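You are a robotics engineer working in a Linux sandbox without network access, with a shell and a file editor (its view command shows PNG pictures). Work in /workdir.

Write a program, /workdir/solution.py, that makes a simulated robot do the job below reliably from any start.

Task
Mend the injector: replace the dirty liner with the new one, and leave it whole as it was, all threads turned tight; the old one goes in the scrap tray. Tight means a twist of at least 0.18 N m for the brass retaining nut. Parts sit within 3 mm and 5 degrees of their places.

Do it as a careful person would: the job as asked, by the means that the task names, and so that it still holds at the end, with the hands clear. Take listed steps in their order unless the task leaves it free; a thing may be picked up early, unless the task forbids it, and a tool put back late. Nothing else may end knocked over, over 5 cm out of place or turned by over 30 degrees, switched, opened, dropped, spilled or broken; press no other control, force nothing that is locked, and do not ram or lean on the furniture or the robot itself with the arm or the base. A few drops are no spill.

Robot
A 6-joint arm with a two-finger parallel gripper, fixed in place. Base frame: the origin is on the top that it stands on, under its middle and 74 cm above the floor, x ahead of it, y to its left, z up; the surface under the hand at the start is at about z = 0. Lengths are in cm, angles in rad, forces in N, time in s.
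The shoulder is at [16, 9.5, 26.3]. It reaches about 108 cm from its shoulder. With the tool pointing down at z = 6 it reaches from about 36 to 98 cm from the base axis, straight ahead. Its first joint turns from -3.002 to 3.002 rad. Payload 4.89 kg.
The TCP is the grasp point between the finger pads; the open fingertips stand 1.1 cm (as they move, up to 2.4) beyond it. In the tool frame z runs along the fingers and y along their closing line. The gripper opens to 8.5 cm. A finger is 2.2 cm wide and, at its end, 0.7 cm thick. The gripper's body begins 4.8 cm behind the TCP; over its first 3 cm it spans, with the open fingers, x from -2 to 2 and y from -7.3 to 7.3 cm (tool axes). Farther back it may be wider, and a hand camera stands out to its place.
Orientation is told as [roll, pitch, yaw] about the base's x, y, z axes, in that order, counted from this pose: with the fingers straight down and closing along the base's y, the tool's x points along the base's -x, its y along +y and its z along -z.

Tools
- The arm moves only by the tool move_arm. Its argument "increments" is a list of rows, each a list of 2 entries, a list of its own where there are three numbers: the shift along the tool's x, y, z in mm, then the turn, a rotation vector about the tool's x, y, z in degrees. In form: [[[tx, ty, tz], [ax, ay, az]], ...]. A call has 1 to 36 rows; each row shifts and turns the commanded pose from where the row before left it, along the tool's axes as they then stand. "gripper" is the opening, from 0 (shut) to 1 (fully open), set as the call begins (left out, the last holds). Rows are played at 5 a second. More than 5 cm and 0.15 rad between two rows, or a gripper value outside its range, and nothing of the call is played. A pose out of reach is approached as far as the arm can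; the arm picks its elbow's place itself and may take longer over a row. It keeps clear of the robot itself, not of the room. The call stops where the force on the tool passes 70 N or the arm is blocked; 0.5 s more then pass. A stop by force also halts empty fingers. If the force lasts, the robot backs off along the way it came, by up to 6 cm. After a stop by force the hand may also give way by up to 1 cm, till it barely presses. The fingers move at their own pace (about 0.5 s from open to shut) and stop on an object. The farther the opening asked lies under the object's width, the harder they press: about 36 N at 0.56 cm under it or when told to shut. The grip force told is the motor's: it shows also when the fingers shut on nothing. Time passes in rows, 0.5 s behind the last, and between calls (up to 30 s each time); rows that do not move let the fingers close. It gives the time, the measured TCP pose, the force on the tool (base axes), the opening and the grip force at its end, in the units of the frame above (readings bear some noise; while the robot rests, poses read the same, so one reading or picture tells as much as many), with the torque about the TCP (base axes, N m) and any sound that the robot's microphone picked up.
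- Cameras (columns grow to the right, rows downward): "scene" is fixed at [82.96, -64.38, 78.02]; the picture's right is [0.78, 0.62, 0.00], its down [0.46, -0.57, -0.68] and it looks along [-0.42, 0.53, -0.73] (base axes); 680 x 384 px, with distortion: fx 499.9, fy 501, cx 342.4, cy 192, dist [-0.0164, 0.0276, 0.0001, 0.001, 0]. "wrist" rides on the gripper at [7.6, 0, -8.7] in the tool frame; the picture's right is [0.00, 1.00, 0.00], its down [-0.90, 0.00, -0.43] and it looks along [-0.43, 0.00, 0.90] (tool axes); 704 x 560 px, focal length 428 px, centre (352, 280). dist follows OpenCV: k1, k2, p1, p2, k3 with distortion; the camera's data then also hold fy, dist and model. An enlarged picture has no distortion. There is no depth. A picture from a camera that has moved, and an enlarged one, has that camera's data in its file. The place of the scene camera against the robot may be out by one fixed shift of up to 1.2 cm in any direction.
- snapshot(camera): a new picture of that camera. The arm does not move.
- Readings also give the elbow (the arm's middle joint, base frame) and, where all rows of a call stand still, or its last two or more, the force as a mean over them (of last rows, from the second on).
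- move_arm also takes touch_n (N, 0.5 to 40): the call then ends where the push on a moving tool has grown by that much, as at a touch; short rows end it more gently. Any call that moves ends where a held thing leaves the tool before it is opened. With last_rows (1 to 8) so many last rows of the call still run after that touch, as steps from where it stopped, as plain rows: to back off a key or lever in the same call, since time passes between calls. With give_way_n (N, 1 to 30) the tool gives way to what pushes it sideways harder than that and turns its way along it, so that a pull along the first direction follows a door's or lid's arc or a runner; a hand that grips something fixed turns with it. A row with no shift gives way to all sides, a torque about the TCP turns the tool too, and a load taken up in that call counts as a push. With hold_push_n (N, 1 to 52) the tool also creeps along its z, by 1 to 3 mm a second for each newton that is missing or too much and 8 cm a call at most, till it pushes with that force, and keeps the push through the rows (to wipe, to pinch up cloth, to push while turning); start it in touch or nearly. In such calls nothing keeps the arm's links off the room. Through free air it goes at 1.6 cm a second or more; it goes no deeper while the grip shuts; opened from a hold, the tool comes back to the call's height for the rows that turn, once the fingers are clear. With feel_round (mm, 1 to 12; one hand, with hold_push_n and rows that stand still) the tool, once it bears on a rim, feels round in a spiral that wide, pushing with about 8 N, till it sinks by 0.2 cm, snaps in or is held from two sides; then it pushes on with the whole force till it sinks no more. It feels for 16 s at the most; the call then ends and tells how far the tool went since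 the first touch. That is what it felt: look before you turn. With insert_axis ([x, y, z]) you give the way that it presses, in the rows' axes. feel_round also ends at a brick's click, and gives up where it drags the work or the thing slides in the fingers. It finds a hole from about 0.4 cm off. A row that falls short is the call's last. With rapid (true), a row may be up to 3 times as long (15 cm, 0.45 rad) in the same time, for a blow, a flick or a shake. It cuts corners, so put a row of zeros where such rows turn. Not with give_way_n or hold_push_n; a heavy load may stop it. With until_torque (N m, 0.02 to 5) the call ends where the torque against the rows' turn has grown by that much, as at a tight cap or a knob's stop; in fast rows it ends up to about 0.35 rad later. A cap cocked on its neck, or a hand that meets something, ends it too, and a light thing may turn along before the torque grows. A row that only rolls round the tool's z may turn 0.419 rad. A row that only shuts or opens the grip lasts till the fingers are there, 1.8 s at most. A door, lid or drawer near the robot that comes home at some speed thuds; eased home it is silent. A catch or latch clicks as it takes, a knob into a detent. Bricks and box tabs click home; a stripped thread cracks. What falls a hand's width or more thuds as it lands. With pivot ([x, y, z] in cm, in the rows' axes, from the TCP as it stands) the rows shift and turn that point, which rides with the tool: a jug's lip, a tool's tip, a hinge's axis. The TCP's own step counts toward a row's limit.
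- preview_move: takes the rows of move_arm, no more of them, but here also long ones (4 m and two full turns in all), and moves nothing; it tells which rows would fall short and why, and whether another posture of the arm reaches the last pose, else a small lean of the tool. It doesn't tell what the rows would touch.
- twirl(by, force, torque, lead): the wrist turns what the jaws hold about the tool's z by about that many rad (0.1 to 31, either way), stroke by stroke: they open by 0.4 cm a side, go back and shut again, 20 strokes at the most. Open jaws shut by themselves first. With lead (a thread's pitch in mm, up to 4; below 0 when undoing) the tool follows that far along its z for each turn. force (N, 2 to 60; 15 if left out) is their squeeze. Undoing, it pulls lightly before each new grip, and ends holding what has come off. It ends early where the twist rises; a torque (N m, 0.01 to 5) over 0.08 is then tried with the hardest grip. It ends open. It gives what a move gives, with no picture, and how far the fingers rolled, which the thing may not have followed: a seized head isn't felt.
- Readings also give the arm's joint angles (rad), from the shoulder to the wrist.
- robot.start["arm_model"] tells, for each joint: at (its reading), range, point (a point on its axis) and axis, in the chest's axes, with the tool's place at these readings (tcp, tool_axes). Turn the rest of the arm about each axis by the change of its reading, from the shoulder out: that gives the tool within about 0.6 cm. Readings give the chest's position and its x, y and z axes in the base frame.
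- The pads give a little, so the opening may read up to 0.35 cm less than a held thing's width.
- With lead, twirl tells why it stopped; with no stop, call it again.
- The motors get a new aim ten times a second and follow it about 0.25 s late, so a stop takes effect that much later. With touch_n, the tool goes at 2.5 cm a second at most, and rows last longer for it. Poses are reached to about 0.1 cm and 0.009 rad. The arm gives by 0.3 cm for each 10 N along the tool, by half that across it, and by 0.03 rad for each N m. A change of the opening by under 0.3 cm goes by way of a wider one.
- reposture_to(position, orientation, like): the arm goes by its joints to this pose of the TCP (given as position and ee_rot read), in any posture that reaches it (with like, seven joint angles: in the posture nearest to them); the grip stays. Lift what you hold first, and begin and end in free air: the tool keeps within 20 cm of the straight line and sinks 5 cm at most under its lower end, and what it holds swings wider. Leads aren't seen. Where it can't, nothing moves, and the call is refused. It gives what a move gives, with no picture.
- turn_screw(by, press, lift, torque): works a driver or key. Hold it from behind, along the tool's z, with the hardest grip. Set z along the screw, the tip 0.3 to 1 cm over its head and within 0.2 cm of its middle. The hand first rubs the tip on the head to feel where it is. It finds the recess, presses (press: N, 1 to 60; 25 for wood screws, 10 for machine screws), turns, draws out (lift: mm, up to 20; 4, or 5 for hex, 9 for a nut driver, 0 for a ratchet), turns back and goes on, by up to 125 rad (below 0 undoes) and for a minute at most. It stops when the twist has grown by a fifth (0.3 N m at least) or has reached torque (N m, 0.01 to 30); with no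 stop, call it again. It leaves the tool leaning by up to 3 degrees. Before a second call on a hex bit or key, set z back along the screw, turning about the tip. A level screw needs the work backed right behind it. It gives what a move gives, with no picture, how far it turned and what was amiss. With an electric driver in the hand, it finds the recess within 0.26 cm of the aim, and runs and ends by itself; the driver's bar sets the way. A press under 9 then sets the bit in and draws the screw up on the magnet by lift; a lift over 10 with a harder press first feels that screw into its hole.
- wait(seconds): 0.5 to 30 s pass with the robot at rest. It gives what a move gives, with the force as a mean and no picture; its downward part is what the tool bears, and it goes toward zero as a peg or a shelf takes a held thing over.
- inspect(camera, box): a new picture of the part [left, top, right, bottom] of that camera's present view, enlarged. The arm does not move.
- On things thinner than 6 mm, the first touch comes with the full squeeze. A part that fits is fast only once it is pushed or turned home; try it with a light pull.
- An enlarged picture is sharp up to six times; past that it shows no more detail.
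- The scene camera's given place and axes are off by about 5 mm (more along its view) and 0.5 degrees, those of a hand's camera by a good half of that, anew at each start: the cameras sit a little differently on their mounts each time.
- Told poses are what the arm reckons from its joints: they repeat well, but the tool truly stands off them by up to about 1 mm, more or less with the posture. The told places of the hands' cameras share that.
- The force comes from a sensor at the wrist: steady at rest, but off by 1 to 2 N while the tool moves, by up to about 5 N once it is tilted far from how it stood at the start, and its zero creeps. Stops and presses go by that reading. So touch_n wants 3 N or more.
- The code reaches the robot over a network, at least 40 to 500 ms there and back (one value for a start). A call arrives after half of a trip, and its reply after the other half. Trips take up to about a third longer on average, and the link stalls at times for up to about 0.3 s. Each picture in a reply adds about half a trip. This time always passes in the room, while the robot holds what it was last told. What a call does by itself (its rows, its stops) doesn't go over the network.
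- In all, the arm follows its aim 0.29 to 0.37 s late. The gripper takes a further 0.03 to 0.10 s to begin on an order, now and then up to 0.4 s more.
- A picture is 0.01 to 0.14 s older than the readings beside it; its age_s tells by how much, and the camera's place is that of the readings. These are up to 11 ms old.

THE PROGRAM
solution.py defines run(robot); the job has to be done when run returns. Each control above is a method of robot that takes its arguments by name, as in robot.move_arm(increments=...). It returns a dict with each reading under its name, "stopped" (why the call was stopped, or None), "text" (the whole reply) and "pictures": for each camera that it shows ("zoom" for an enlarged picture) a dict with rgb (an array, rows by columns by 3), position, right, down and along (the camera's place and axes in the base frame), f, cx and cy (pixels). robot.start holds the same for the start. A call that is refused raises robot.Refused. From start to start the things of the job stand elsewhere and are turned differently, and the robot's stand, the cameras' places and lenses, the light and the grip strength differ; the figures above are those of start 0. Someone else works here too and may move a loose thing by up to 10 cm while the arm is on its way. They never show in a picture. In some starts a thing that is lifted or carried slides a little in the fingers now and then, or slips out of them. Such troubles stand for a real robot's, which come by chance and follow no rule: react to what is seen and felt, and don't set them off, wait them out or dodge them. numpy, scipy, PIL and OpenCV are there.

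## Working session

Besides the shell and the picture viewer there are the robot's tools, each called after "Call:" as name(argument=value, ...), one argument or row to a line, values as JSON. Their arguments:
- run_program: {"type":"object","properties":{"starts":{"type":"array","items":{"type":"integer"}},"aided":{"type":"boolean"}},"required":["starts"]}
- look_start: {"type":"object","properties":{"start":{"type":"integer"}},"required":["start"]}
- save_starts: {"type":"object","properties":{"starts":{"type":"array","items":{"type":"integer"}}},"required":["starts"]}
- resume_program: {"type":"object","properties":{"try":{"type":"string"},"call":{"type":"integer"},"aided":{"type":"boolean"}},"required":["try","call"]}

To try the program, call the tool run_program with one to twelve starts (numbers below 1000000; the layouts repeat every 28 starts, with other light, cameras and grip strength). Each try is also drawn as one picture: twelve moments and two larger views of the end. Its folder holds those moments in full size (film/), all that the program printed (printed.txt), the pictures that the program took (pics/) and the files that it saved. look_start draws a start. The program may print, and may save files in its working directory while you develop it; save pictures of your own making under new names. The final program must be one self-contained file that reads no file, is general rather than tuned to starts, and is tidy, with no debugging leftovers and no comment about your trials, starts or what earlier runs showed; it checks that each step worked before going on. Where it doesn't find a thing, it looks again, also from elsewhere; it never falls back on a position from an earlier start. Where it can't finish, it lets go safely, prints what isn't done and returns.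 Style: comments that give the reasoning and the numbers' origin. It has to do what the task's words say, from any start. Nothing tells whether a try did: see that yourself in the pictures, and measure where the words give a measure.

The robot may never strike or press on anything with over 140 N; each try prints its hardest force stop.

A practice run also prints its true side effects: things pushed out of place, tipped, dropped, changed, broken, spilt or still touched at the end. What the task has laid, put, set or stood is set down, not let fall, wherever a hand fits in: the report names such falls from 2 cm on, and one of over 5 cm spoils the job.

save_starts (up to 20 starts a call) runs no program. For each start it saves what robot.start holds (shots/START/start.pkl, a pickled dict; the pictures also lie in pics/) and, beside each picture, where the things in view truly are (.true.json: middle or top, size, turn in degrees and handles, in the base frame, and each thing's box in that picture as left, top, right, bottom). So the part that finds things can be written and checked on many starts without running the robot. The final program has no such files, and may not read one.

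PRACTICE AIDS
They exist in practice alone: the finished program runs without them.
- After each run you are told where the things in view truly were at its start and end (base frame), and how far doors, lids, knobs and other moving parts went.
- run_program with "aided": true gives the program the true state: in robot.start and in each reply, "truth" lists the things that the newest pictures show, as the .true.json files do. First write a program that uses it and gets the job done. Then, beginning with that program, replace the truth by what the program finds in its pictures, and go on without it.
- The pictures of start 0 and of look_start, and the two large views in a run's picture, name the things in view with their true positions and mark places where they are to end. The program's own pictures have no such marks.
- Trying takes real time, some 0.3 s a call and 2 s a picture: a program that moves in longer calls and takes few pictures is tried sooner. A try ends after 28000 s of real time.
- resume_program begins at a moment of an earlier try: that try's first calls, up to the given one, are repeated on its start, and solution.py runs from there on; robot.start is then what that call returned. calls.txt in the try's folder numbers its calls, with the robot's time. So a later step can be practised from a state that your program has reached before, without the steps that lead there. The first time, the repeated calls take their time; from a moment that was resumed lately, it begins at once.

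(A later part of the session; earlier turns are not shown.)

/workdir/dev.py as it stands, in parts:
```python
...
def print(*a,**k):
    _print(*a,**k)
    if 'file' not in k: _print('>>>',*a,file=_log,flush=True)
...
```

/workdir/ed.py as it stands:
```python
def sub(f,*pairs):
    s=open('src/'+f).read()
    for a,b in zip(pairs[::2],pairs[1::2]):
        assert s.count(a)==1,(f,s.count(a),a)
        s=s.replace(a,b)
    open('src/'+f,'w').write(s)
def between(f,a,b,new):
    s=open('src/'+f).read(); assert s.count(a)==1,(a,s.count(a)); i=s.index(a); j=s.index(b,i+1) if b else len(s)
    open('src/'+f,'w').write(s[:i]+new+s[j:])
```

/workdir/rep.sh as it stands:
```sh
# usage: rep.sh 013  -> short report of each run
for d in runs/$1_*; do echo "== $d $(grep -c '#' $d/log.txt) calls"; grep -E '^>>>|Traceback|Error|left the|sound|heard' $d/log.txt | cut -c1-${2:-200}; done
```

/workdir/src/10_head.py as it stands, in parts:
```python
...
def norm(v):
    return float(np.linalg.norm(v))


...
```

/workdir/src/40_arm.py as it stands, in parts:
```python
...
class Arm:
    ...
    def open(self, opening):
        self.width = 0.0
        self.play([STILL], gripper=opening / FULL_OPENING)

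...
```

Call:
run_program(
  starts=[3,13,1,2,5,6],
  aided=true,
)

```text
start 3: the program ran to its end; ended at 383 s after 271 calls; force stops 0; side effects: none; picture: runs/014_start3/film.png
truly, at the start (base frame, cm): new liner middle [24.4, 62.0, 4.9], turned 90.0 degrees; septum head middle [24.0, 44.0, 10.6], turned 90.0 degrees; green septum cap middle [24.0, 44.0, 12.3], turned 90.0 degrees; brass retaining nut middle [24.0, 44.0, 9.1], turned 90.0 degrees; inj scrap top [20.4, 23.8, 0.4], turned 116.0 degrees; teal t-shirt middle [-5.8, 25.9, 5.4], its own corners (two of the hem, then the upper outer ends) [[-8.8, 17.7, 0.6], [-7.0, 21.1, 0.5], [-1.0, 18.2, 3.0], [-1.1, 18.5, 0.5]], the middle of its top edge [-6.2, 28.4, 9.6], 11% lying open; injector leaflet middle [1.5, 65.7, 13.3], turned 90.0 degrees; white laundry tub middle [-6.0, 27.0, 3.8], turned 90.0 degrees
truly, at the end (base frame, cm): septum head middle [24.0, 43.9, 10.6], turned 85.0 degrees; green septum cap middle [24.0, 43.9, 12.3], turned 85.0 degrees; brass retaining nut middle [24.0, 44.0, 9.1], turned 163.0 degrees; dirty liner middle [20.7, 24.2, 0.8], turned -125.0 degrees; inj scrap top [20.5, 24.1, 0.4], turned 117.0 degrees; injector stand middle [24.0, 44.0, 4.4], turned 90.0 degrees; liner board middle [25.0, 62.0, 2.2], turned 90.0 degrees; scrap tray middle [20.5, 24.1, 1.2], turned 117.0 degrees; injector leaflet middle [1.5, 65.7, 13.3], turned 90.0 degrees; teal t-shirt middle [-5.8, 25.9, 5.4], its own corners (two of the hem, then the upper outer ends) [[-8.8, 17.7, 0.6], [-7.0, 21.1, 0.5], [-1.0, 18.2, 3.0], [-1.1, 18.5, 0.5]], the middle of its top edge [-6.2, 28.4, 9.6], 11% lying open; white laundry tub middle [-6.0, 27.0, 3.8], turned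 90.0 degrees
The nut is tight at 0.49 N m.
The injector is mended.

start 13: the program ran to its end; ended at 384 s after 256 calls; force stops 0; side effects: none; picture: runs/014_start13/film.png
truly, at the start (base frame, cm): new liner middle [35.2, -20.9, 4.9], turned 177.0 degrees; septum head middle [51.0, -21.0, 10.6], turned -180.0 degrees; green septum cap middle [51.0, -21.0, 12.3], turned -180.0 degrees; brass retaining nut middle [51.0, -21.0, 9.1], turned -180.0 degrees; inj scrap top [69.9, -24.1, 0.4], turned -168.0 degrees; injector stand middle [51.0, -21.0, 4.4], turned 180.0 degrees
truly, at the end (base frame, cm): septum head middle [51.2, -20.9, 10.6], turned 149.0 degrees; green septum cap middle [51.2, -20.9, 12.3], turned 149.0 degrees; brass retaining nut middle [51.1, -20.8, 9.1], turned 134.0 degrees; injector stand middle [51.1, -20.8, 4.4], turned 180.0 degrees; liner board middle [35.3, -20.3, 2.2], turned 177.0 degrees; scrap tray middle [69.5, -23.9, 1.2], turned -165.0 degrees; injector leaflet middle [28.1, -47.1, 13.3], turned -172.0 degrees; teal t-shirt middle [69.1, -50.8, 5.4], its own corners (two of the hem, then the upper outer ends) [[77.3, -53.8, 0.6], [73.9, -52.0, 0.5], [76.8, -46.1, 3.0], [76.5, -46.1, 0.5]], the middle of its top edge [66.6, -51.2, 9.6], 11% lying open; white laundry tub middle [68.0, -51.0, 3.8], turned 180.0 degrees
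The nut is tight at 0.36 N m.
The injector is mended.

start 1: the program ran to its end; ended at 344 s after 240 calls; force stops 0; side effects: none; picture: runs/014_start1/film.png
truly, at the start (base frame, cm): new liner middle [68.6, -30.2, 4.9], turned -26.0 degrees; septum head middle [49.0, -29.0, 10.6], turned 0.0 degrees; green septum cap middle [49.0, -29.0, 12.3], turned 0.0 degrees; brass retaining nut middle [49.0, -29.0, 9.1], turned 0.0 degrees; inj scrap top [25.7, -25.7, 0.4], turned 21.0 degrees; scrap tray middle [25.7, -25.7, 1.2], turned 21.0 degrees; injector stand middle [49.0, -29.0, 4.4], turned 0.0 degrees
truly, at the end (base frame, cm): septum head middle [48.9, -29.0, 10.6], turned 4.0 degrees; green septum cap middle [48.9, -29.0, 12.3], turned 4.0 degrees; brass retaining nut middle [48.9, -28.9, 9.1], turned 172.0 degrees; dirty liner middle [25.8, -25.9, 0.8], turned 141.0 degrees; inj scrap top [25.7, -25.7, 0.4], turned 21.0 degrees; injector stand middle [48.9, -28.9, 4.4], turned 0.0 degrees; liner board middle [68.3, -30.8, 2.2], turned -26.0 degrees; scrap tray middle [25.7, -25.7, 1.2], turned 21.0 degrees; injector leaflet middle [72.5, -7.8, 13.3], turned -13.0 degrees; teal t-shirt middle [30.9, 0.8, 5.4], its own corners (two of the hem, then the upper outer ends) [[22.7, 3.8, 0.6], [26.1, 2.0, 0.5], [23.2, -3.9, 3.0], [23.5, -3.9, 0.5]], the middle of its top edge [33.4, 1.2, 9.6], 11% lying open; white laundry tub middle [32.0, 1.0, 3.8], turned 0.0 degrees
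The nut is tight at 0.44 N m.
The injector is mended.

start 2: the program ran to its end; ended at 403 s after 243 calls; force stops 0; side effects: none; picture: runs/014_start2/film.png
truly, at the start (base frame, cm): new liner middle [66.3, -29.1, 4.9], turned -2.0 degrees; septum head middle [49.0, -29.0, 10.6], turned 0.0 degrees; green septum cap middle [49.0, -29.0, 12.3], turned 0.0 degrees; brass retaining nut middle [49.0, -29.0, 9.1], turned 0.0 degrees; inj scrap top [29.3, -30.2, 0.4], turned 24.0 degrees; scrap tray middle [29.3, -30.2, 1.2], turned 24.0 degrees
truly, at the end (base frame, cm): septum head middle [48.9, -29.0, 10.6], turned 1.0 degrees; green septum cap middle [48.9, -29.0, 12.3], turned 1.0 degrees; brass retaining nut middle [48.9, -29.0, 9.1], turned 67.0 degrees; dirty liner middle [29.0, -30.2, 0.8], turned 116.0 degrees; inj scrap top [29.4, -30.1, 0.4], turned 24.0 degrees; injector stand middle [48.9, -29.0, 4.4], turned 0.0 degrees; liner board middle [66.3, -29.7, 2.2], turned -2.0 degrees; scrap tray middle [29.4, -30.1, 1.2], turned 24.0 degrees; injector leaflet middle [69.8, 0.4, 13.3], turned -4.0 degrees; teal t-shirt middle [30.9, 0.8, 5.4], its own corners (two of the hem, then the upper outer ends) [[22.7, 3.8, 0.6], [26.1, 2.0, 0.5], [23.2, -3.9, 3.0], [23.5, -3.9, 0.5]], the middle of its top edge [33.4, 1.2, 9.6], 11% lying open; white laundry tub middle [32.0, 1.0, 3.8], turned 0.0 degrees
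The nut is tight at 0.36 N m.
The injector is mended.

start 5: the program ran to its end; ended at 469 s after 265 calls; force stops 0; side effects: none; picture: runs/014_start5/film.png
truly, at the start (base frame, cm): new liner middle [65.8, -29.1, 4.9], turned 5.0 degrees; septum head middle [49.0, -29.0, 10.6], turned 0.0 degrees; green septum cap middle [49.0, -29.0, 12.3], turned 0.0 degrees; brass retaining nut middle [49.0, -29.0, 9.1], turned 0.0 degrees; inj scrap top [30.5, -28.3, 0.4], turned 16.0 degrees; injector stand middle [49.0, -29.0, 4.4], turned 0.0 degrees; liner board middle [65.8, -29.7, 2.2], turned 5.0 degrees; injector leaflet middle [71.7, -7.1, 13.3], turned -16.0 degrees; scrap tray middle [30.5, -28.3, 1.2], turned 16.0 degrees
truly, at the end (base frame, cm): septum head middle [48.9, -29.0, 10.6], turned 8.0 degrees; green septum cap middle [48.9, -29.0, 12.3], turned 8.0 degrees; brass retaining nut middle [48.9, -29.0, 9.1], turned 176.0 degrees; dirty liner middle [30.7, -28.7, 0.8], turned -164.0 degrees; inj scrap top [30.5, -28.2, 0.4], turned 16.0 degrees; injector stand middle [48.9, -29.0, 4.4], turned 0.0 degrees; liner board middle [65.8, -29.7, 2.2], turned 5.0 degrees; scrap tray middle [30.5, -28.2, 1.2], turned 16.0 degrees; injector leaflet middle [71.7, -7.1, 13.3], turned -16.0 degrees; teal t-shirt middle [30.9, 0.8, 5.4], its own corners (two of the hem, then the upper outer ends) [[22.7, 3.8, 0.6], [26.1, 2.0, 0.5], [23.2, -4.0, 3.0], [23.5, -3.9, 0.5]], the middle of its top edge [33.4, 1.2, 9.6], 11% lying open; white laundry tub middle [32.0, 1.0, 3.8], turned 0.0 degrees
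The nut is tight at 0.37 N m.
The injector is mended.

start 6: the program ran to its end; ended at 430 s after 255 calls; force stops 0; side effects: none; picture: runs/014_start6/film.png
truly, at the start (base frame, cm): new liner middle [65.0, -34.4, 4.9], turned -12.0 degrees; septum head middle [49.0, -34.0, 10.6], turned 0.0 degrees; green septum cap middle [49.0, -34.0, 12.3], turned 0.0 degrees; brass retaining nut middle [49.0, -34.0, 9.1], turned 0.0 degrees; inj scrap top [24.9, -31.3, 0.4], turned 0.0 degrees; injector stand middle [49.0, -34.0, 4.4], turned 0.0 degrees; scrap tray middle [24.9, -31.3, 1.2], turned 0.0 degrees; liner board middle [64.9, -35.0, 2.2], turned -12.0 degrees
truly, at the end (base frame, cm): septum head middle [49.0, -33.8, 10.6], turned -1.0 degrees; green septum cap middle [49.0, -33.8, 12.3], turned -1.0 degrees; brass retaining nut middle [49.0, -33.9, 9.1], turned 170.0 degrees; dirty liner middle [25.1, -31.0, 0.8], turned -90.0 degrees; inj scrap top [24.4, -31.3, 0.4], turned 0.0 degrees; injector stand middle [49.0, -33.9, 4.4], turned 0.0 degrees; liner board middle [64.9, -35.0, 2.2], turned -12.0 degrees; scrap tray middle [24.4, -31.3, 1.2], turned 0.0 degrees; teal t-shirt middle [30.9, -4.2, 5.4], its own corners (two of the hem, then the upper outer ends) [[22.7, -1.2, 0.6], [26.1, -3.0, 0.5], [23.2, -8.9, 3.0], [23.5, -8.9, 0.5]], the middle of its top edge [33.4, -3.8, 9.6], 11% lying open; injector leaflet middle [71.5, -4.2, 13.3], turned -2.0 degrees; white laundry tub middle [32.0, -4.0, 3.8], turned 0.0 degrees
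While finding the things: the views of the cap disagree.
The nut is tight at 0.40 N m.
The injector is mended.
```

```bash
cd /workdir; cp -r src src_v2
grep -h -E 'residuals|calibrate' runs/014_start6/log.txt | cut -c1-200; head -32 runs/014_start6/log.txt | grep fit | cut -c1-160
cat > slides.py <<'E'
import sys,re,glob,numpy as np
for d in sorted(glob.glob(f'runs/{sys.argv[1]}_*')):
    out=[]; prev=None; tries=0
    for l in open(d+'/log.txt'):
        if l.startswith('grip ->'): prev=None if 'nut' not in l else prev
        m=re.match(r'see_grasp (\w+ \w+) \[(.*?)\] \[(.*?)\] ([\d.]+)',l)
        if m:
            f,a=np.array(m[2].split(),float),np.array(m[3].split(),float); Ln={'nut':1.6,'head':4,'liner':7.85}[m[1].split()[1]]
            if prev and prev[0]==m[1] and not fresh:
                mv=[np.cross(f+z*a-prev[1]-z*prev[2],(lambda v:v/np.linalg.norm(v))(prev[1]+z*prev[2]-[7.6,0,-8.7]))[1] for z in (0,Ln)]
                out.append(f"{m[1].split()[1]}({mv[0]:+.2f} {mv[1]:+.2f} s{m[4]})")
            else: prev=(m[1],f,a)
            fresh=False
        if l.startswith('grip ->'): fresh=True
    print(d[5:],' '.join(out))
E
python3 slides.py 014; python3 slides.py 012
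```

```text
   residuals [ -2.7   3.6   0.1   1.5  -1.9  -9.   -2.1   5.8   6.3  -2.5   0.2   0.6  -1.1   2.4   1.4   5.3   4.9 -11.1   0.2]
   residuals [-0.9  3.3  4.4 -0.7 -6.   1.   1.3 -1.1  0.4 -1.8  0.8 -0.7  0.3  0.1  2.1 -1.5 -0.8  0.2  0.3]
calibrate -> None mount [ 0.1036  0.0153  0.62   -0.0075 -0.004   0.0011] seat [ 48.99 -33.88   8.8 ]
    fit septum head Pose([ 48.88 -34.14   8.8 ],[0. 0. 1.],0.46) guess [ 48.87 -34.17   8.8 ] TRUE septum head [49.0, -34.0, 10.6] tilt 0 yaw 0.0
    fit septum head Pose([ 49.02 -34.     8.8 ],[0. 0. 1.],0.38) guess [ 48.96 -34.     8.8 ] TRUE septum head [49.0, -34.0, 10.6] tilt 0 yaw 0.0
    fit septum head Pose([ 49.13 -33.91   8.8 ],[0. 0. 1.],0.41) guess [ 49.07 -33.91   8.8 ] TRUE septum head [49.0, -34.0, 10.6] tilt 0 yaw 0.0
    fit septum head Pose([ 49.57 -33.43   8.8 ],[0. 0. 1.],0.39) guess [ 49.06 -33.82   8.8 ] TRUE septum head [49.0, -34.0, 10.6] tilt 0 yaw 0.0
    fit septum head Pose([ 49.28 -33.82   8.8 ],[0. 0. 1.],0.41) guess [ 49.32 -33.83   8.8 ] TRUE septum head [49.0, -34.0, 10.6] tilt 0 yaw 0.0
    fit septum head Pose([ 49.25 -33.67   8.8 ],[0. 0. 1.],0.49) guess [ 49.26 -33.65   8.8 ] TRUE septum head [49.0, -34.0, 10.6] tilt 0 yaw 0.0
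014_start1 head(+0.08 +0.01 s0.52) liner(+0.04 +0.02 s0.45) head(-0.05 -0.06 s0.42) nut(-0.02 -0.02 s0.66)
014_start13 head(+0.07 -0.01 s0.45) liner(+0.01 -0.07 s0.45) head(-0.01 +0.05 s0.45) nut(+0.06 +0.06 s0.7)
014_start2 head(+0.02 -0.05 s0.45) liner(+0.16 +0.08 s0.42) head(+0.10 +0.05 s0.39) nut(-0.02 -0.03 s0.52)
014_start3 head(+0.11 -0.01 s0.49) liner(+0.06 +0.00 s0.41) head(+0.03 +0.02 s0.43) nut(-0.02 -0.02 s0.67)
014_start5 head(+0.02 -0.05 s0.5) liner(+0.04 +0.03 s0.44) head(-0.09 -0.02 s0.44) nut(-0.06 -0.06 s0.64)
014_start6 head(+0.05 -0.04 s0.49) liner(+0.10 +0.03 s0.48) head(+0.02 +0.01 s0.46) nut(+0.01 +0.01 s0.64)
012_start0 head(-0.09 -0.02 s0.51) liner(+0.12 -0.00 s0.42) liner(+0.09 -0.02 s0.44) head(-0.02 +0.04 s0.46) nut(+0.04 +0.04 s0.66)
012_start13 head(+0.03 -0.05 s0.42)
012_start3 head(+0.04 +0.02 s0.47)
012_start4 head(-0.01 +0.02 s0.39) liner(+0.11 +0.03 s0.44) head(-0.05 -0.00 s0.42) nut(+0.06 +0.05 s0.58)
```

View /workdir/runs/014_start13/film.png

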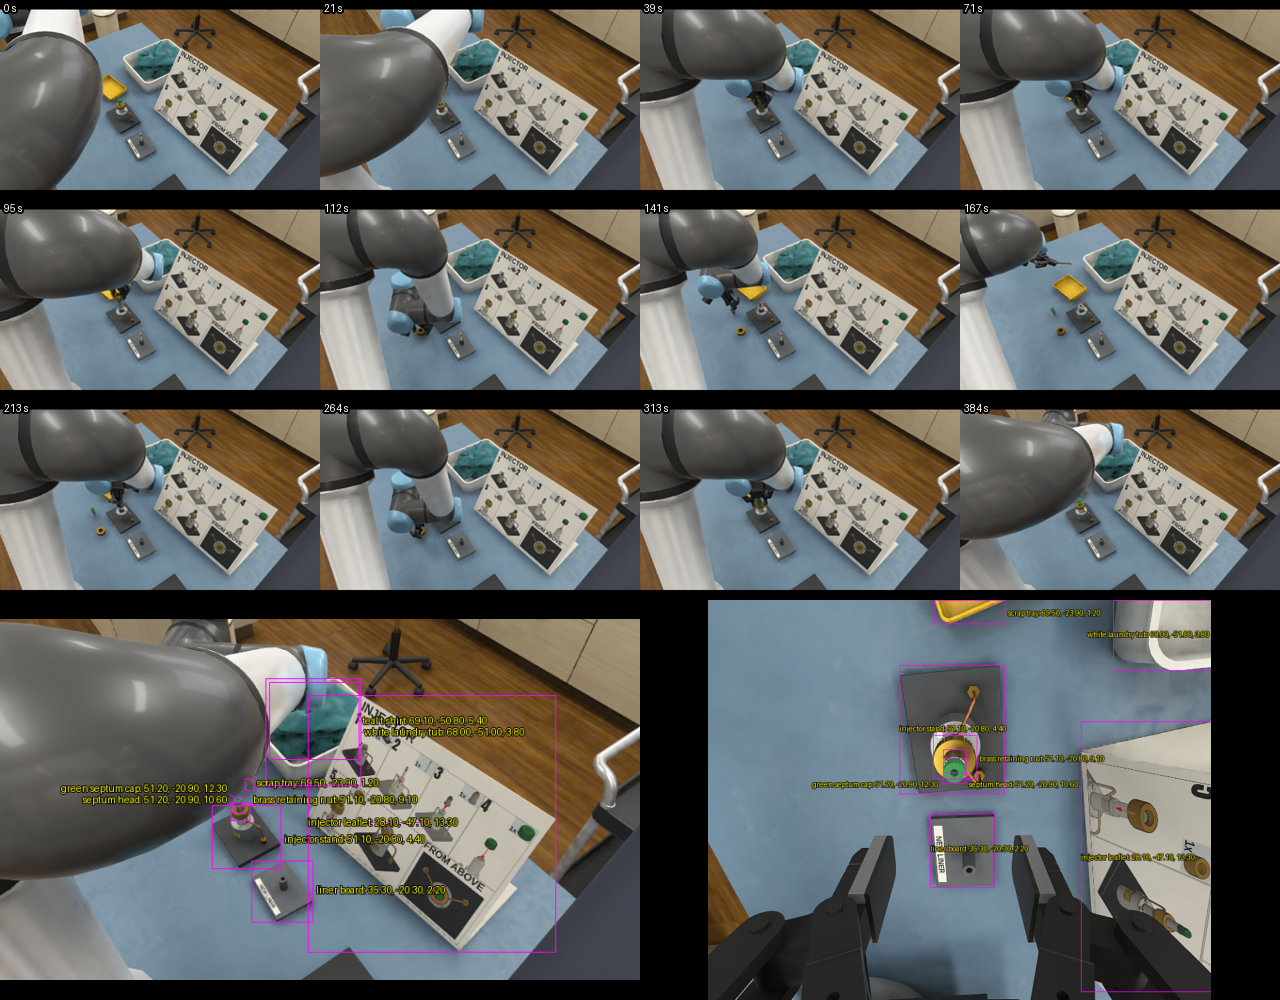

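```bash
cd /workdir && ls && wc -l src/*.py && cat src/10_head.py src/20_shapes.py
```

```text
build.sh
dev.py
e1.py
e2.py
e3.py
e4.py
e5.py
e6.py
ed.py
mock.py
mont.py
my
ov.py
ov2.py
pics
pics.py
rep.sh
runs
shots
slides.py
solution.py
src
src_v1
src_v2
start0
t1.py
t2.py
t3.py
t4.py
xlib.py
   72 src/10_head.py
  107 src/20_shapes.py
  264 src/30_vision.py
  177 src/40_arm.py
  113 src/50_bench.py
  293 src/60_job.py
  408 src/70_job.py
 1434 total
"""Replace the liner of the injector.

The leaflet builds the injector up as liner, septum head (with its green cap),
brass nut.  So the nut is undone and parked, the head is parked with the cap left
tight on it, the dirty liner is laid in the scrap tray, and the new liner, the head
and the nut go back in that order.  Every part is looked for anew before it is
gripped or fitted, since loose things may be moved or slip from the fingers.

Lengths are in cm and angles in rad.  Sizes were measured in enlarged pictures.
"""
from contextlib import suppress
from dataclasses import dataclass, replace

import cv2
import numpy as np
from scipy.optimize import least_squares
from scipy.spatial.transform import Rotation

X, Y, UP = np.eye(3)


class Trouble(Exception):
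    """A step went wrong in a way that a new look and another try may mend."""


class Slipped(Trouble):
    """The held part has left the fingers."""


class NoWay(Trouble):
    """No pose of the hand for the purpose is both clear and in reach."""


def unit(v):
    return v / np.linalg.norm(v, axis=-1, keepdims=True)


def norm(v):
    return float(np.linalg.norm(v))


def wrap(angle):
    return (angle + np.pi) % (2 * np.pi) - np.pi


def turned(rotvec):
    return Rotation.from_rotvec(rotvec).as_matrix()


def heading(yaw):
    return np.array([np.cos(yaw), np.sin(yaw), 0.0])


def at_height(p, z):
    return np.array([p[0], p[1], z], float)


def apart(p, q):
    """Distance between two points as seen from above."""
    return norm(p[:2] - q[:2])


def ring(radius, z, n=20):
    return np.array([radius * heading(a) + z * UP for a in np.arange(n) * 2 * np.pi / n])


def grid(middle, half, step):
    """A level table of points round a middle."""
    steps = step * np.arange(-round(half / step), round(half / step) + 1)
    return middle + steps[:, None, None] * X + steps[:, None] * Y


# ------------------------------------------------------------------ the parts

# Heights over the work top.
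COLLAR, TUBES, SOCKET = 5.7, 7.3, 4.4   # the stand's steel collar and copper tubes; the board's post
SEAT = 8.8                              # the injector's top face, on which the head sits
NUT_TIGHT, NUT_FREE = 8.3, 8.9          # the nut's foot when tight, and on top of its thread
LINER_HOME, LINER_SPARE = 2.6, 1.0      # a liner's foot in the injector, and on its board
PITCH = 0.2                             # of the nut's thread


@dataclass(frozen=True)
class Slab:
    """A flat, oblong thing on the work top."""
    name: str
    length: float
    width: float
    height: float
    floor: float            # height at which things rest on it

    def outside(self, offsets, yaw):
        """How far points, counted from its middle, lie outside of its outline."""
        return np.maximum(np.abs(offsets @ heading(yaw)) - self.length / 2,
                          np.abs(offsets @ heading(yaw + np.pi / 2)) - self.width / 2)


STAND = Slab('stand', 13.0, 10.0, 1.2, 1.2)
BOARD = Slab('liner board', 11.0, 8.0, 1.0, 1.0)
TRAY = Slab('scrap tray', 14.0, 10.0, 2.4, 0.4)
FITTINGS = np.array([[4.4, 2.55, 0.0], [-4.4, 2.55, 0.0]])     # the tubes' feet on the stand


@dataclass(frozen=True)
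class Shape:
    """A round part, with heights counted from its foot."""
    name: str
    solids: tuple           # (radius, bottom, top) of the cylinders that hide edges
    rings: tuple            # (radius, height) of the circular edges
    sides: tuple = ()       # (radius, bottom, top) of the walls whose outline shows
    colour: str = ''        # the colour that it is first picked out by,
    mark: float = 0.0       # the height of that colour's middle
    area: tuple = ()        # and the least and most cm2 of it that a picture shows
    sure: float = 0.35      # least edge score; a fit to the wrong place gets about 0.2
    width: float = 0.0      # between the fingers
    hold: float = 0.0       # height of the TCP when it is taken from above
    waist: float = 0.0      # height of the pads' corner when it is taken lying
    entry: float = 0.0      # height over the work top at which its foot is clear of the injector
    home: float = 0.0       # and at which it comes to rest there

    @property
    def length(self):
        return max(z for _, z in self.rings)

    @property
    def opening(self):
        """Of the fingers round it: 0.8 cm of room on each side."""
        return self.width + 1.6


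# The holds keep the fingertips 0.25 cm above the nut's foot, well above the head's
# flange and just above the liner's O-ring, so each can be seated before it is let go.
NUT = Shape('brass nut', solids=((1.7, 0, 1.6),),
            rings=((1.7, 1.6), (0.94, 1.6), (1.76, 0.06), (1.22, 0)),
            sides=((1.78, 0.1, 1.5),),
            colour='brass', mark=0.8, area=(3.0, 16.0), sure=0.45,
            width=3.55, hold=2.5, waist=1.65, entry=SEAT + 4.0, home=NUT_FREE)
HEAD = Shape('septum head', solids=((1.15, 0, 0.3), (0.9, 0.3, 2.95), (0.77, 2.95, 4.0)),
             rings=((0.29, 4.0), (0.77, 4.0), (0.83, 3.0), (1.15, 0.3), (1.15, 0)),
             sides=((0.9, 0.3, 2.95), (0.84, 3.0, 3.9)),
             colour='green', mark=3.5, area=(0.6, 4.5),
             width=1.8, hold=3.3, waist=2.2, entry=LINER_HOME + 7.85, home=SEAT)
# A glass tube with an O-ring 6.33 cm up and a band from 6.85 to 7.25 cm.
LINER = Shape('new liner', solids=((0.315, 0, 7.85), (0.46, 6.27, 6.4)),
              rings=((0.49, 6.33), (0.315, 6.45), (0.315, 6.85), (0.315, 7.25),
                     (0.315, 7.85), (0.2, 7.85), (0.315, 0)),
              sides=((0.315, 0, 7.85),),
              colour='red', mark=7.05, area=(0.02, 0.6), sure=0.3,
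              width=0.63, hold=8.98, waist=7.3, entry=SEAT, home=LINER_HOME)
OLD_LINER = replace(LINER, name='dirty liner', colour='brown', mark=3.9, area=(1.5, 7.0))

# What shows of the parts where something else is round them.
CAP = replace(HEAD, rings=HEAD.rings[:3], sides=((0.9, 1.5, 2.95), (0.84, 3.0, 3.9)))
NUT_ON = replace(NUT, solids=NUT.solids + ((0.9, 1.6, 4.5),))
SPARE = replace(LINER, rings=LINER.rings[:-1], sides=((0.315, 3.6, 7.85),))
# The injector's top face, whose height counts as the foot: empty, and with a liner in it.
BORE = Shape('injector', solids=(), rings=((0.36, -0.1), (0.46, 0), (1.17, 0)))
LINED = Shape('injector', solids=((0.315, 0, 1.65), (0.46, 0.07, 0.2)),
              rings=((1.17, 0), (0.49, 0.13), (0.315, 0.25), (0.315, 0.65), (0.315, 1.05),
                     (0.315, 1.65), (0.2, 1.65)),
              sides=((0.315, 0.25, 1.65),), sure=0.3)


@dataclass
class Pose:
    foot: np.ndarray
    axis: np.ndarray
    score: float = 0.0

    def at(self, height):
        return self.foot + height * self.axis

    def seen_from(self, p, axes):
        return Pose(axes.T @ (self.foot - p), axes.T @ self.axis, self.score)

    def carried_by(self, p, axes):
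        return Pose(p + axes @ self.foot, axes @ self.axis)
```

```bash
cd /workdir && cat src/30_vision.py
```

```text
# --------------------------------------------------------------------- seeing

# OpenCV hue (0 to 180) from and to, least saturation, least brightness.
COLOURS = {'green': (55, 82, 80, 35), 'brass': (17, 34, 100, 35), 'red': (170, 6, 110, 40),
           'yellow': (17, 34, 120, 70), 'brown': (4, 19, 60, 30)}


class View:
    """A picture with its camera; mount is the camera's error in its own axes."""

    def __init__(self, raw, mount=np.zeros(6)):
        self.rgb = np.ascontiguousarray(raw['rgb'])
        self.f = np.array([raw['f'], raw.get('fy', raw['f'])])
        self.centre = np.array([raw['cx'], raw['cy']])
        self.told = (np.array(raw['position'], float),
                     np.column_stack([raw['right'], raw['down'], raw['along']]))
        self.remount(mount)
        self.tensors = {}

    def remount(self, mount):
        eye, axes = self.told
        self.eye, self.axes = eye + axes @ mount[:3], axes @ turned(mount[3:])

    def pixel(self, points):
        q = (points - self.eye) @ self.axes
        return self.centre + self.f * q[..., :2] / np.maximum(q[..., 2:], 1e-3)

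    def ray(self, pixel):
        return unit(self.axes @ np.append((pixel - self.centre) / self.f, 1))

    def on_level(self, pixel, z):
        ray = self.ray(pixel)
        return self.eye + ray * (z - self.eye[2]) / ray[2]

    def scale(self, point):
        """Pixels per cm at a point."""
        return self.f[0] / max((point - self.eye) @ self.axes[:, 2], 1.0)

    def shows(self, points):
        uv = self.pixel(points)
        return np.all((uv > 1) & (uv < np.array(self.rgb.shape[1::-1]) - 2), axis=-1)

    def sample(self, image, points):
        """Values of an image of this view at a table of points; 0 outside of it."""
        uv = np.clip(self.pixel(points), -9, 9999).astype(np.float32)
        return cv2.remap(image, uv, None, cv2.INTER_LINEAR)

    def mask(self, colour):
        hue, sat, val = cv2.split(cv2.cvtColor(cv2.GaussianBlur(self.rgb, (0, 0), 0.7),
                                               cv2.COLOR_RGB2HSV))
        low, high, least_sat, least_val = COLOURS[colour]
        in_hue = (hue.astype(int) - low) % 180 <= (high - low) % 180
        return (in_hue & (sat >= least_sat) & (val >= least_val)).astype(np.uint8)

    def blobs(self, colour):
        """Middle pixel and area of each patch of a colour, the largest first."""
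        _, _, stats, middles = cv2.connectedComponentsWithStats(self.mask(colour))
        found = zip(middles[1:], stats[1:, cv2.CC_STAT_AREA])
        return sorted((blob for blob in found if blob[1] >= 3), key=lambda blob: -blob[1])

    def bare(self):
        """Mask of the blue work top, whose tint is learnt from the picture itself."""
        logs = np.log(cv2.GaussianBlur(self.rgb, (0, 0), 1.2).astype(np.float32) + 4)
        red, green, blue = cv2.split(logs)
        blueness, greenness = blue - red, green - (red + blue) / 2
        likely = (blueness > 0.2) & (np.abs(greenness) < 0.15) & (blue > np.log(70))
        if likely.mean() < 0.03:
            return np.zeros_like(red)
        return ((np.abs(blueness / np.median(blueness[likely]) - 1.15) < 0.45)
                & (np.abs(greenness - np.median(greenness[likely])) < 0.07)
                & (green > np.median(green[likely]) - 0.7)).astype(np.float32)

    def tensor(self, blur):
        """Colour structure tensor, scaled so that a step edge gives its contrast squared."""
        blur = max(round(blur * 2) / 2, 1.0)
        if blur not in self.tensors:
            lab = cv2.cvtColor(self.rgb.astype(np.float32) / 255, cv2.COLOR_RGB2Lab)
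            lab = cv2.GaussianBlur(lab, (0, 0), blur) * (2.5 * blur / 8)
            gx, gy = cv2.Sobel(lab, -1, 1, 0), cv2.Sobel(lab, -1, 0, 1)
            self.tensors[blur] = np.dstack([(gx * gx).sum(2), 2 * (gx * gy).sum(2),
                                            (gy * gy).sum(2)])
        return self.tensors[blur]


def outline(shape, pose, view):
    """Points and tangents of the part's edges that the view can show."""
    towards = view.eye - pose.foot
    height = towards @ pose.axis
    out = towards - height * pose.axis + 1e-6
    frame = np.array([unit(out), np.cross(pose.axis, unit(out)), pose.axis])
    points, tangents = [], []
    for r, z in shape.rings:
        a = np.linspace(0, 2 * np.pi, int(20 + 20 * r), endpoint=False)
        points.append(np.column_stack([r * np.cos(a), r * np.sin(a), 0 * a + z]))
        tangents.append(np.column_stack([-np.sin(a), np.cos(a), 0 * a]))
    for r, bottom, top in shape.sides:
        z = np.arange(bottom + 0.1, top, 0.25)
        a = np.arccos(min(r / norm(out), 1.0))
        for side in (a, -a) if a > 0 else ():
            points.append(r * heading(side) + z[:, None] * UP)
            tangents.append(np.tile(UP, (len(z), 1)))
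    points, tangents = np.vstack(points), np.vstack(tangents)
    sight = np.array([norm(out), 0, height]) - points
    nearest = -(points * sight)[:, :2].sum(1) / (sight[:, :2] ** 2).sum(1)
    seen = view.shows(pose.foot + points @ frame)
    for r, bottom, top in shape.solids:
        # A solid, shrunk a little to spare its own edges, hides what lies behind it.
        ends = (np.array([[bottom + 0.02], [top - 0.02]]) - points[:, 2]) / (sight[:, 2] + 1e-9)
        first, last = np.clip(np.sort(ends, axis=0), 0, 1)
        closest = points + np.clip(nearest, first, last)[:, None] * sight
        seen &= (first >= last) | (np.hypot(closest[:, 0], closest[:, 1]) > r - 0.02)
    return pose.foot + points[seen] @ frame, tangents[seen] @ frame


def edge_scores(shape, pose, views, pivot, moves, blur):
    """How well the edges show (0 to 1) after each small move [shift, turn about pivot]."""
    total = np.zeros(len(moves))
    for view in views:
        points, tangents = outline(shape, pose, view)
        if len(points) < 20:
            continue
        along = unit(view.pixel(points + 0.01 * tangents) - view.pixel(points) + 1e-9)
        across = np.column_stack([along[:, 1] ** 2, -along.prod(1), along[:, 0] ** 2])
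        moved = points + moves[:, None, :3] + np.cross(moves[:, None, 3:], points - pivot)
        tensor = view.sample(view.tensor(blur * view.scale(pivot)), moved)
        contrast = np.sqrt(np.maximum((tensor * across).sum(2), 0))
        # Saturating at about 10 Lab units keeps one strong false edge from winning.
        total += (contrast / (contrast + 10)).mean(1)
    return total / len(views)


def fit(shape, views, guess, freedom, pivot=None, seeds=4):
    """The pose near guess whose edges match the views best.

    Each row of freedom is a move [shift, turn about pivot] of one standard deviation.
    The best of many random poses are refined on ever less blurred edges, each round
    drawing from the spread of the best tenth of the round before.
    """
    rng = np.random.default_rng(0)
    freedom = np.array(freedom, float)
    pivot = guess.at(shape.mark) if pivot is None else pivot

    def placed(draw):
        move = draw @ freedom
        turn = turned(move[3:])
        return Pose(pivot + move[:3] + turn @ (guess.foot - pivot), turn @ guess.axis)

    def rated(draws, middle, blur):
        scores = edge_scores(shape, placed(middle), views, pivot + (middle @ freedom)[:3],
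                             (draws - middle) @ freedom, blur)
        return scores - 0.002 * (draws ** 2).sum(1)    # a tie goes to the guess

    n = len(freedom)
    draws = rng.normal(size=(500 * n, n))
    draws = draws[np.argsort(-rated(draws, np.zeros(n), 0.05))]
    results = []
    while len(results) < seeds and len(draws):
        middle, spread = draws[0], 0.3 ** 2 * np.eye(n)
        draws = draws[np.linalg.norm(draws - middle, axis=1) > 0.6]
        for blur in (0.04, 0.03, 0.03, 0.015, 0.015, 0.015, 0.015):
            batch = rng.multivariate_normal(middle, spread, 60 * n)
            best = batch[np.argsort(-rated(batch, middle, blur))[:6 * n]]
            spread = 1.5 * (best - middle).T @ (best - middle) / len(best) + 1e-6 * np.eye(n)
            middle = best.mean(0)
        results.append(placed(middle))
        results[-1].score = rated(middle[None], middle, 0.015)[0]
    return max(results, key=lambda pose: pose.score)


def shifts(size, *directions):
    return [np.append(size * d, np.zeros(3)) for d in directions]


def turns(size, *axes):
    return [np.append(np.zeros(3), size * a) for a in axes]


def crossing(view_a, pixel_a, view_b, pixel_b):
    """Where two lines of sight come closest, and how far apart they are there."""
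    a, b = view_a.ray(pixel_a), view_b.ray(pixel_b)
    s, t = np.linalg.lstsq(np.column_stack([a, -b]), view_b.eye - view_a.eye, rcond=None)[0]
    p, q = view_a.eye + s * a, view_b.eye + t * b
    return (p + q) / 2, norm(p - q)


def spot_injector(view):
    """The whole injector: a green cap over a ring of brass (on the leaflet that is under 0.3)."""
    brass = view.mask('brass').astype(np.float32)
    for pixel, area in view.blobs('green'):
        cap = at_height(view.on_level(pixel, SEAT + HEAD.mark), 0)
        around = cap + np.array([ring(1.5, 9.2), ring(1.5, 9.9)])
        if (0.8 < area / view.scale(cap + 12 * UP) ** 2 < 5
                and view.sample(brass, around).mean() > 0.45):
            return at_height(cap, SEAT)
    return None


def spot_slab(view, slab, near, least):
    """Middle and yaw of a slab: its colour just inside the outline, bare top just outside.

    A slab in full view scores about 0.9; one grey slab taken for the other, up to 0.73.
    """
    cells = grid(at_height(near, 0.7 * slab.height), 39.0, 0.3)
    bare, yellow = view.bare(), view.mask('yellow').astype(np.float32)
    inside, around = (1 - bare) * (1 - yellow), bare
    if slab is TRAY:    # nothing else is like it, so the fingers may hide a third of it
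        inside, around, least = yellow, 1 - yellow, least - 0.2
    inside, around = view.sample(inside, cells), view.sample(around, cells)
    best, found = least, None
    for yaw in np.radians(np.arange(0, 180, 5)):
        out = slab.outside(grid(0 * X, 9.6, 0.3), yaw)
        inner, outer = np.abs(out + 0.6) < 0.4, np.abs(out - 0.85) < 0.4
        score = (cv2.filter2D(inside, -1, inner / inner.sum(), borderType=cv2.BORDER_CONSTANT)
                 * cv2.filter2D(around, -1, outer / outer.sum(), borderType=cv2.BORDER_CONSTANT))
        if score.max() > best:
            best, found = score.max(), (at_height(cells.reshape(-1, 3)[score.argmax()], 0), yaw)
    if found and slab is STAND:
        # The brass fittings tell which way round it stands.
        middle, yaw = found
        brass = view.mask('brass').astype(np.float32)
        sides = [view.sample(brass, middle + (FITTINGS @ turned(-a * UP))[:, None] + ring(0.4, 1.9))
                 for a in (yaw, yaw + np.pi)]
        found = middle, yaw + np.pi * (sides[1].sum() > sides[0].sum())
    return found


def candidates(shape, view_a, view_b):
    """Places where patches of a part's colour and size in two views are the same thing."""
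    places = []
    patches_b = view_b.blobs(shape.colour)[:40]
    for pixel_a, area_a in view_a.blobs(shape.colour)[:40]:
        for pixel_b, area_b in patches_b:
            place, miss = crossing(view_a, pixel_a, view_b, pixel_b)
            sizes = area_a / view_a.scale(place) ** 2, area_b / view_b.scale(place) ** 2
            if (miss < 0.7 and -1.0 < place[2] < 16
                    and all(shape.area[0] < size < shape.area[1] for size in sizes)):
                places.append(place)
    return places


def standing(shape, view, foot):
    """The pose of an upright part whose height is known, if the view shows it near there."""
    if shape.colour:
        mark = foot + shape.mark * UP
        patches = [view.on_level(pixel, mark[2]) for pixel, area in view.blobs(shape.colour)
                   if shape.area[0] < area / view.scale(mark) ** 2 < shape.area[1]]
        if not patches:
            return None
        foot = at_height(min(patches, key=lambda p: apart(p, foot)), foot[2])
    pose = fit(shape, [view], Pose(foot, UP), shifts(0.25, X, Y))
    return pose if pose.score > shape.sure else None


def any_pose(shape, views, mark):
    """The best fit among standing, upside down and lying in any direction."""
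    axes = [UP, -UP] + [heading(a) for a in np.arange(16) * np.pi / 8]
    fits = []
    for axis in axes:
        side = unit(np.cross(axis, UP if axis[2] == 0 else X))
        freedom = shifts(0.15, X, Y) + shifts(0.3, UP) + turns(0.1, side, np.cross(axis, side))
        fits.append(fit(shape, views, Pose(mark - shape.mark * axis, axis), freedom, seeds=1))
    return max(fits, key=lambda pose: pose.score)
```

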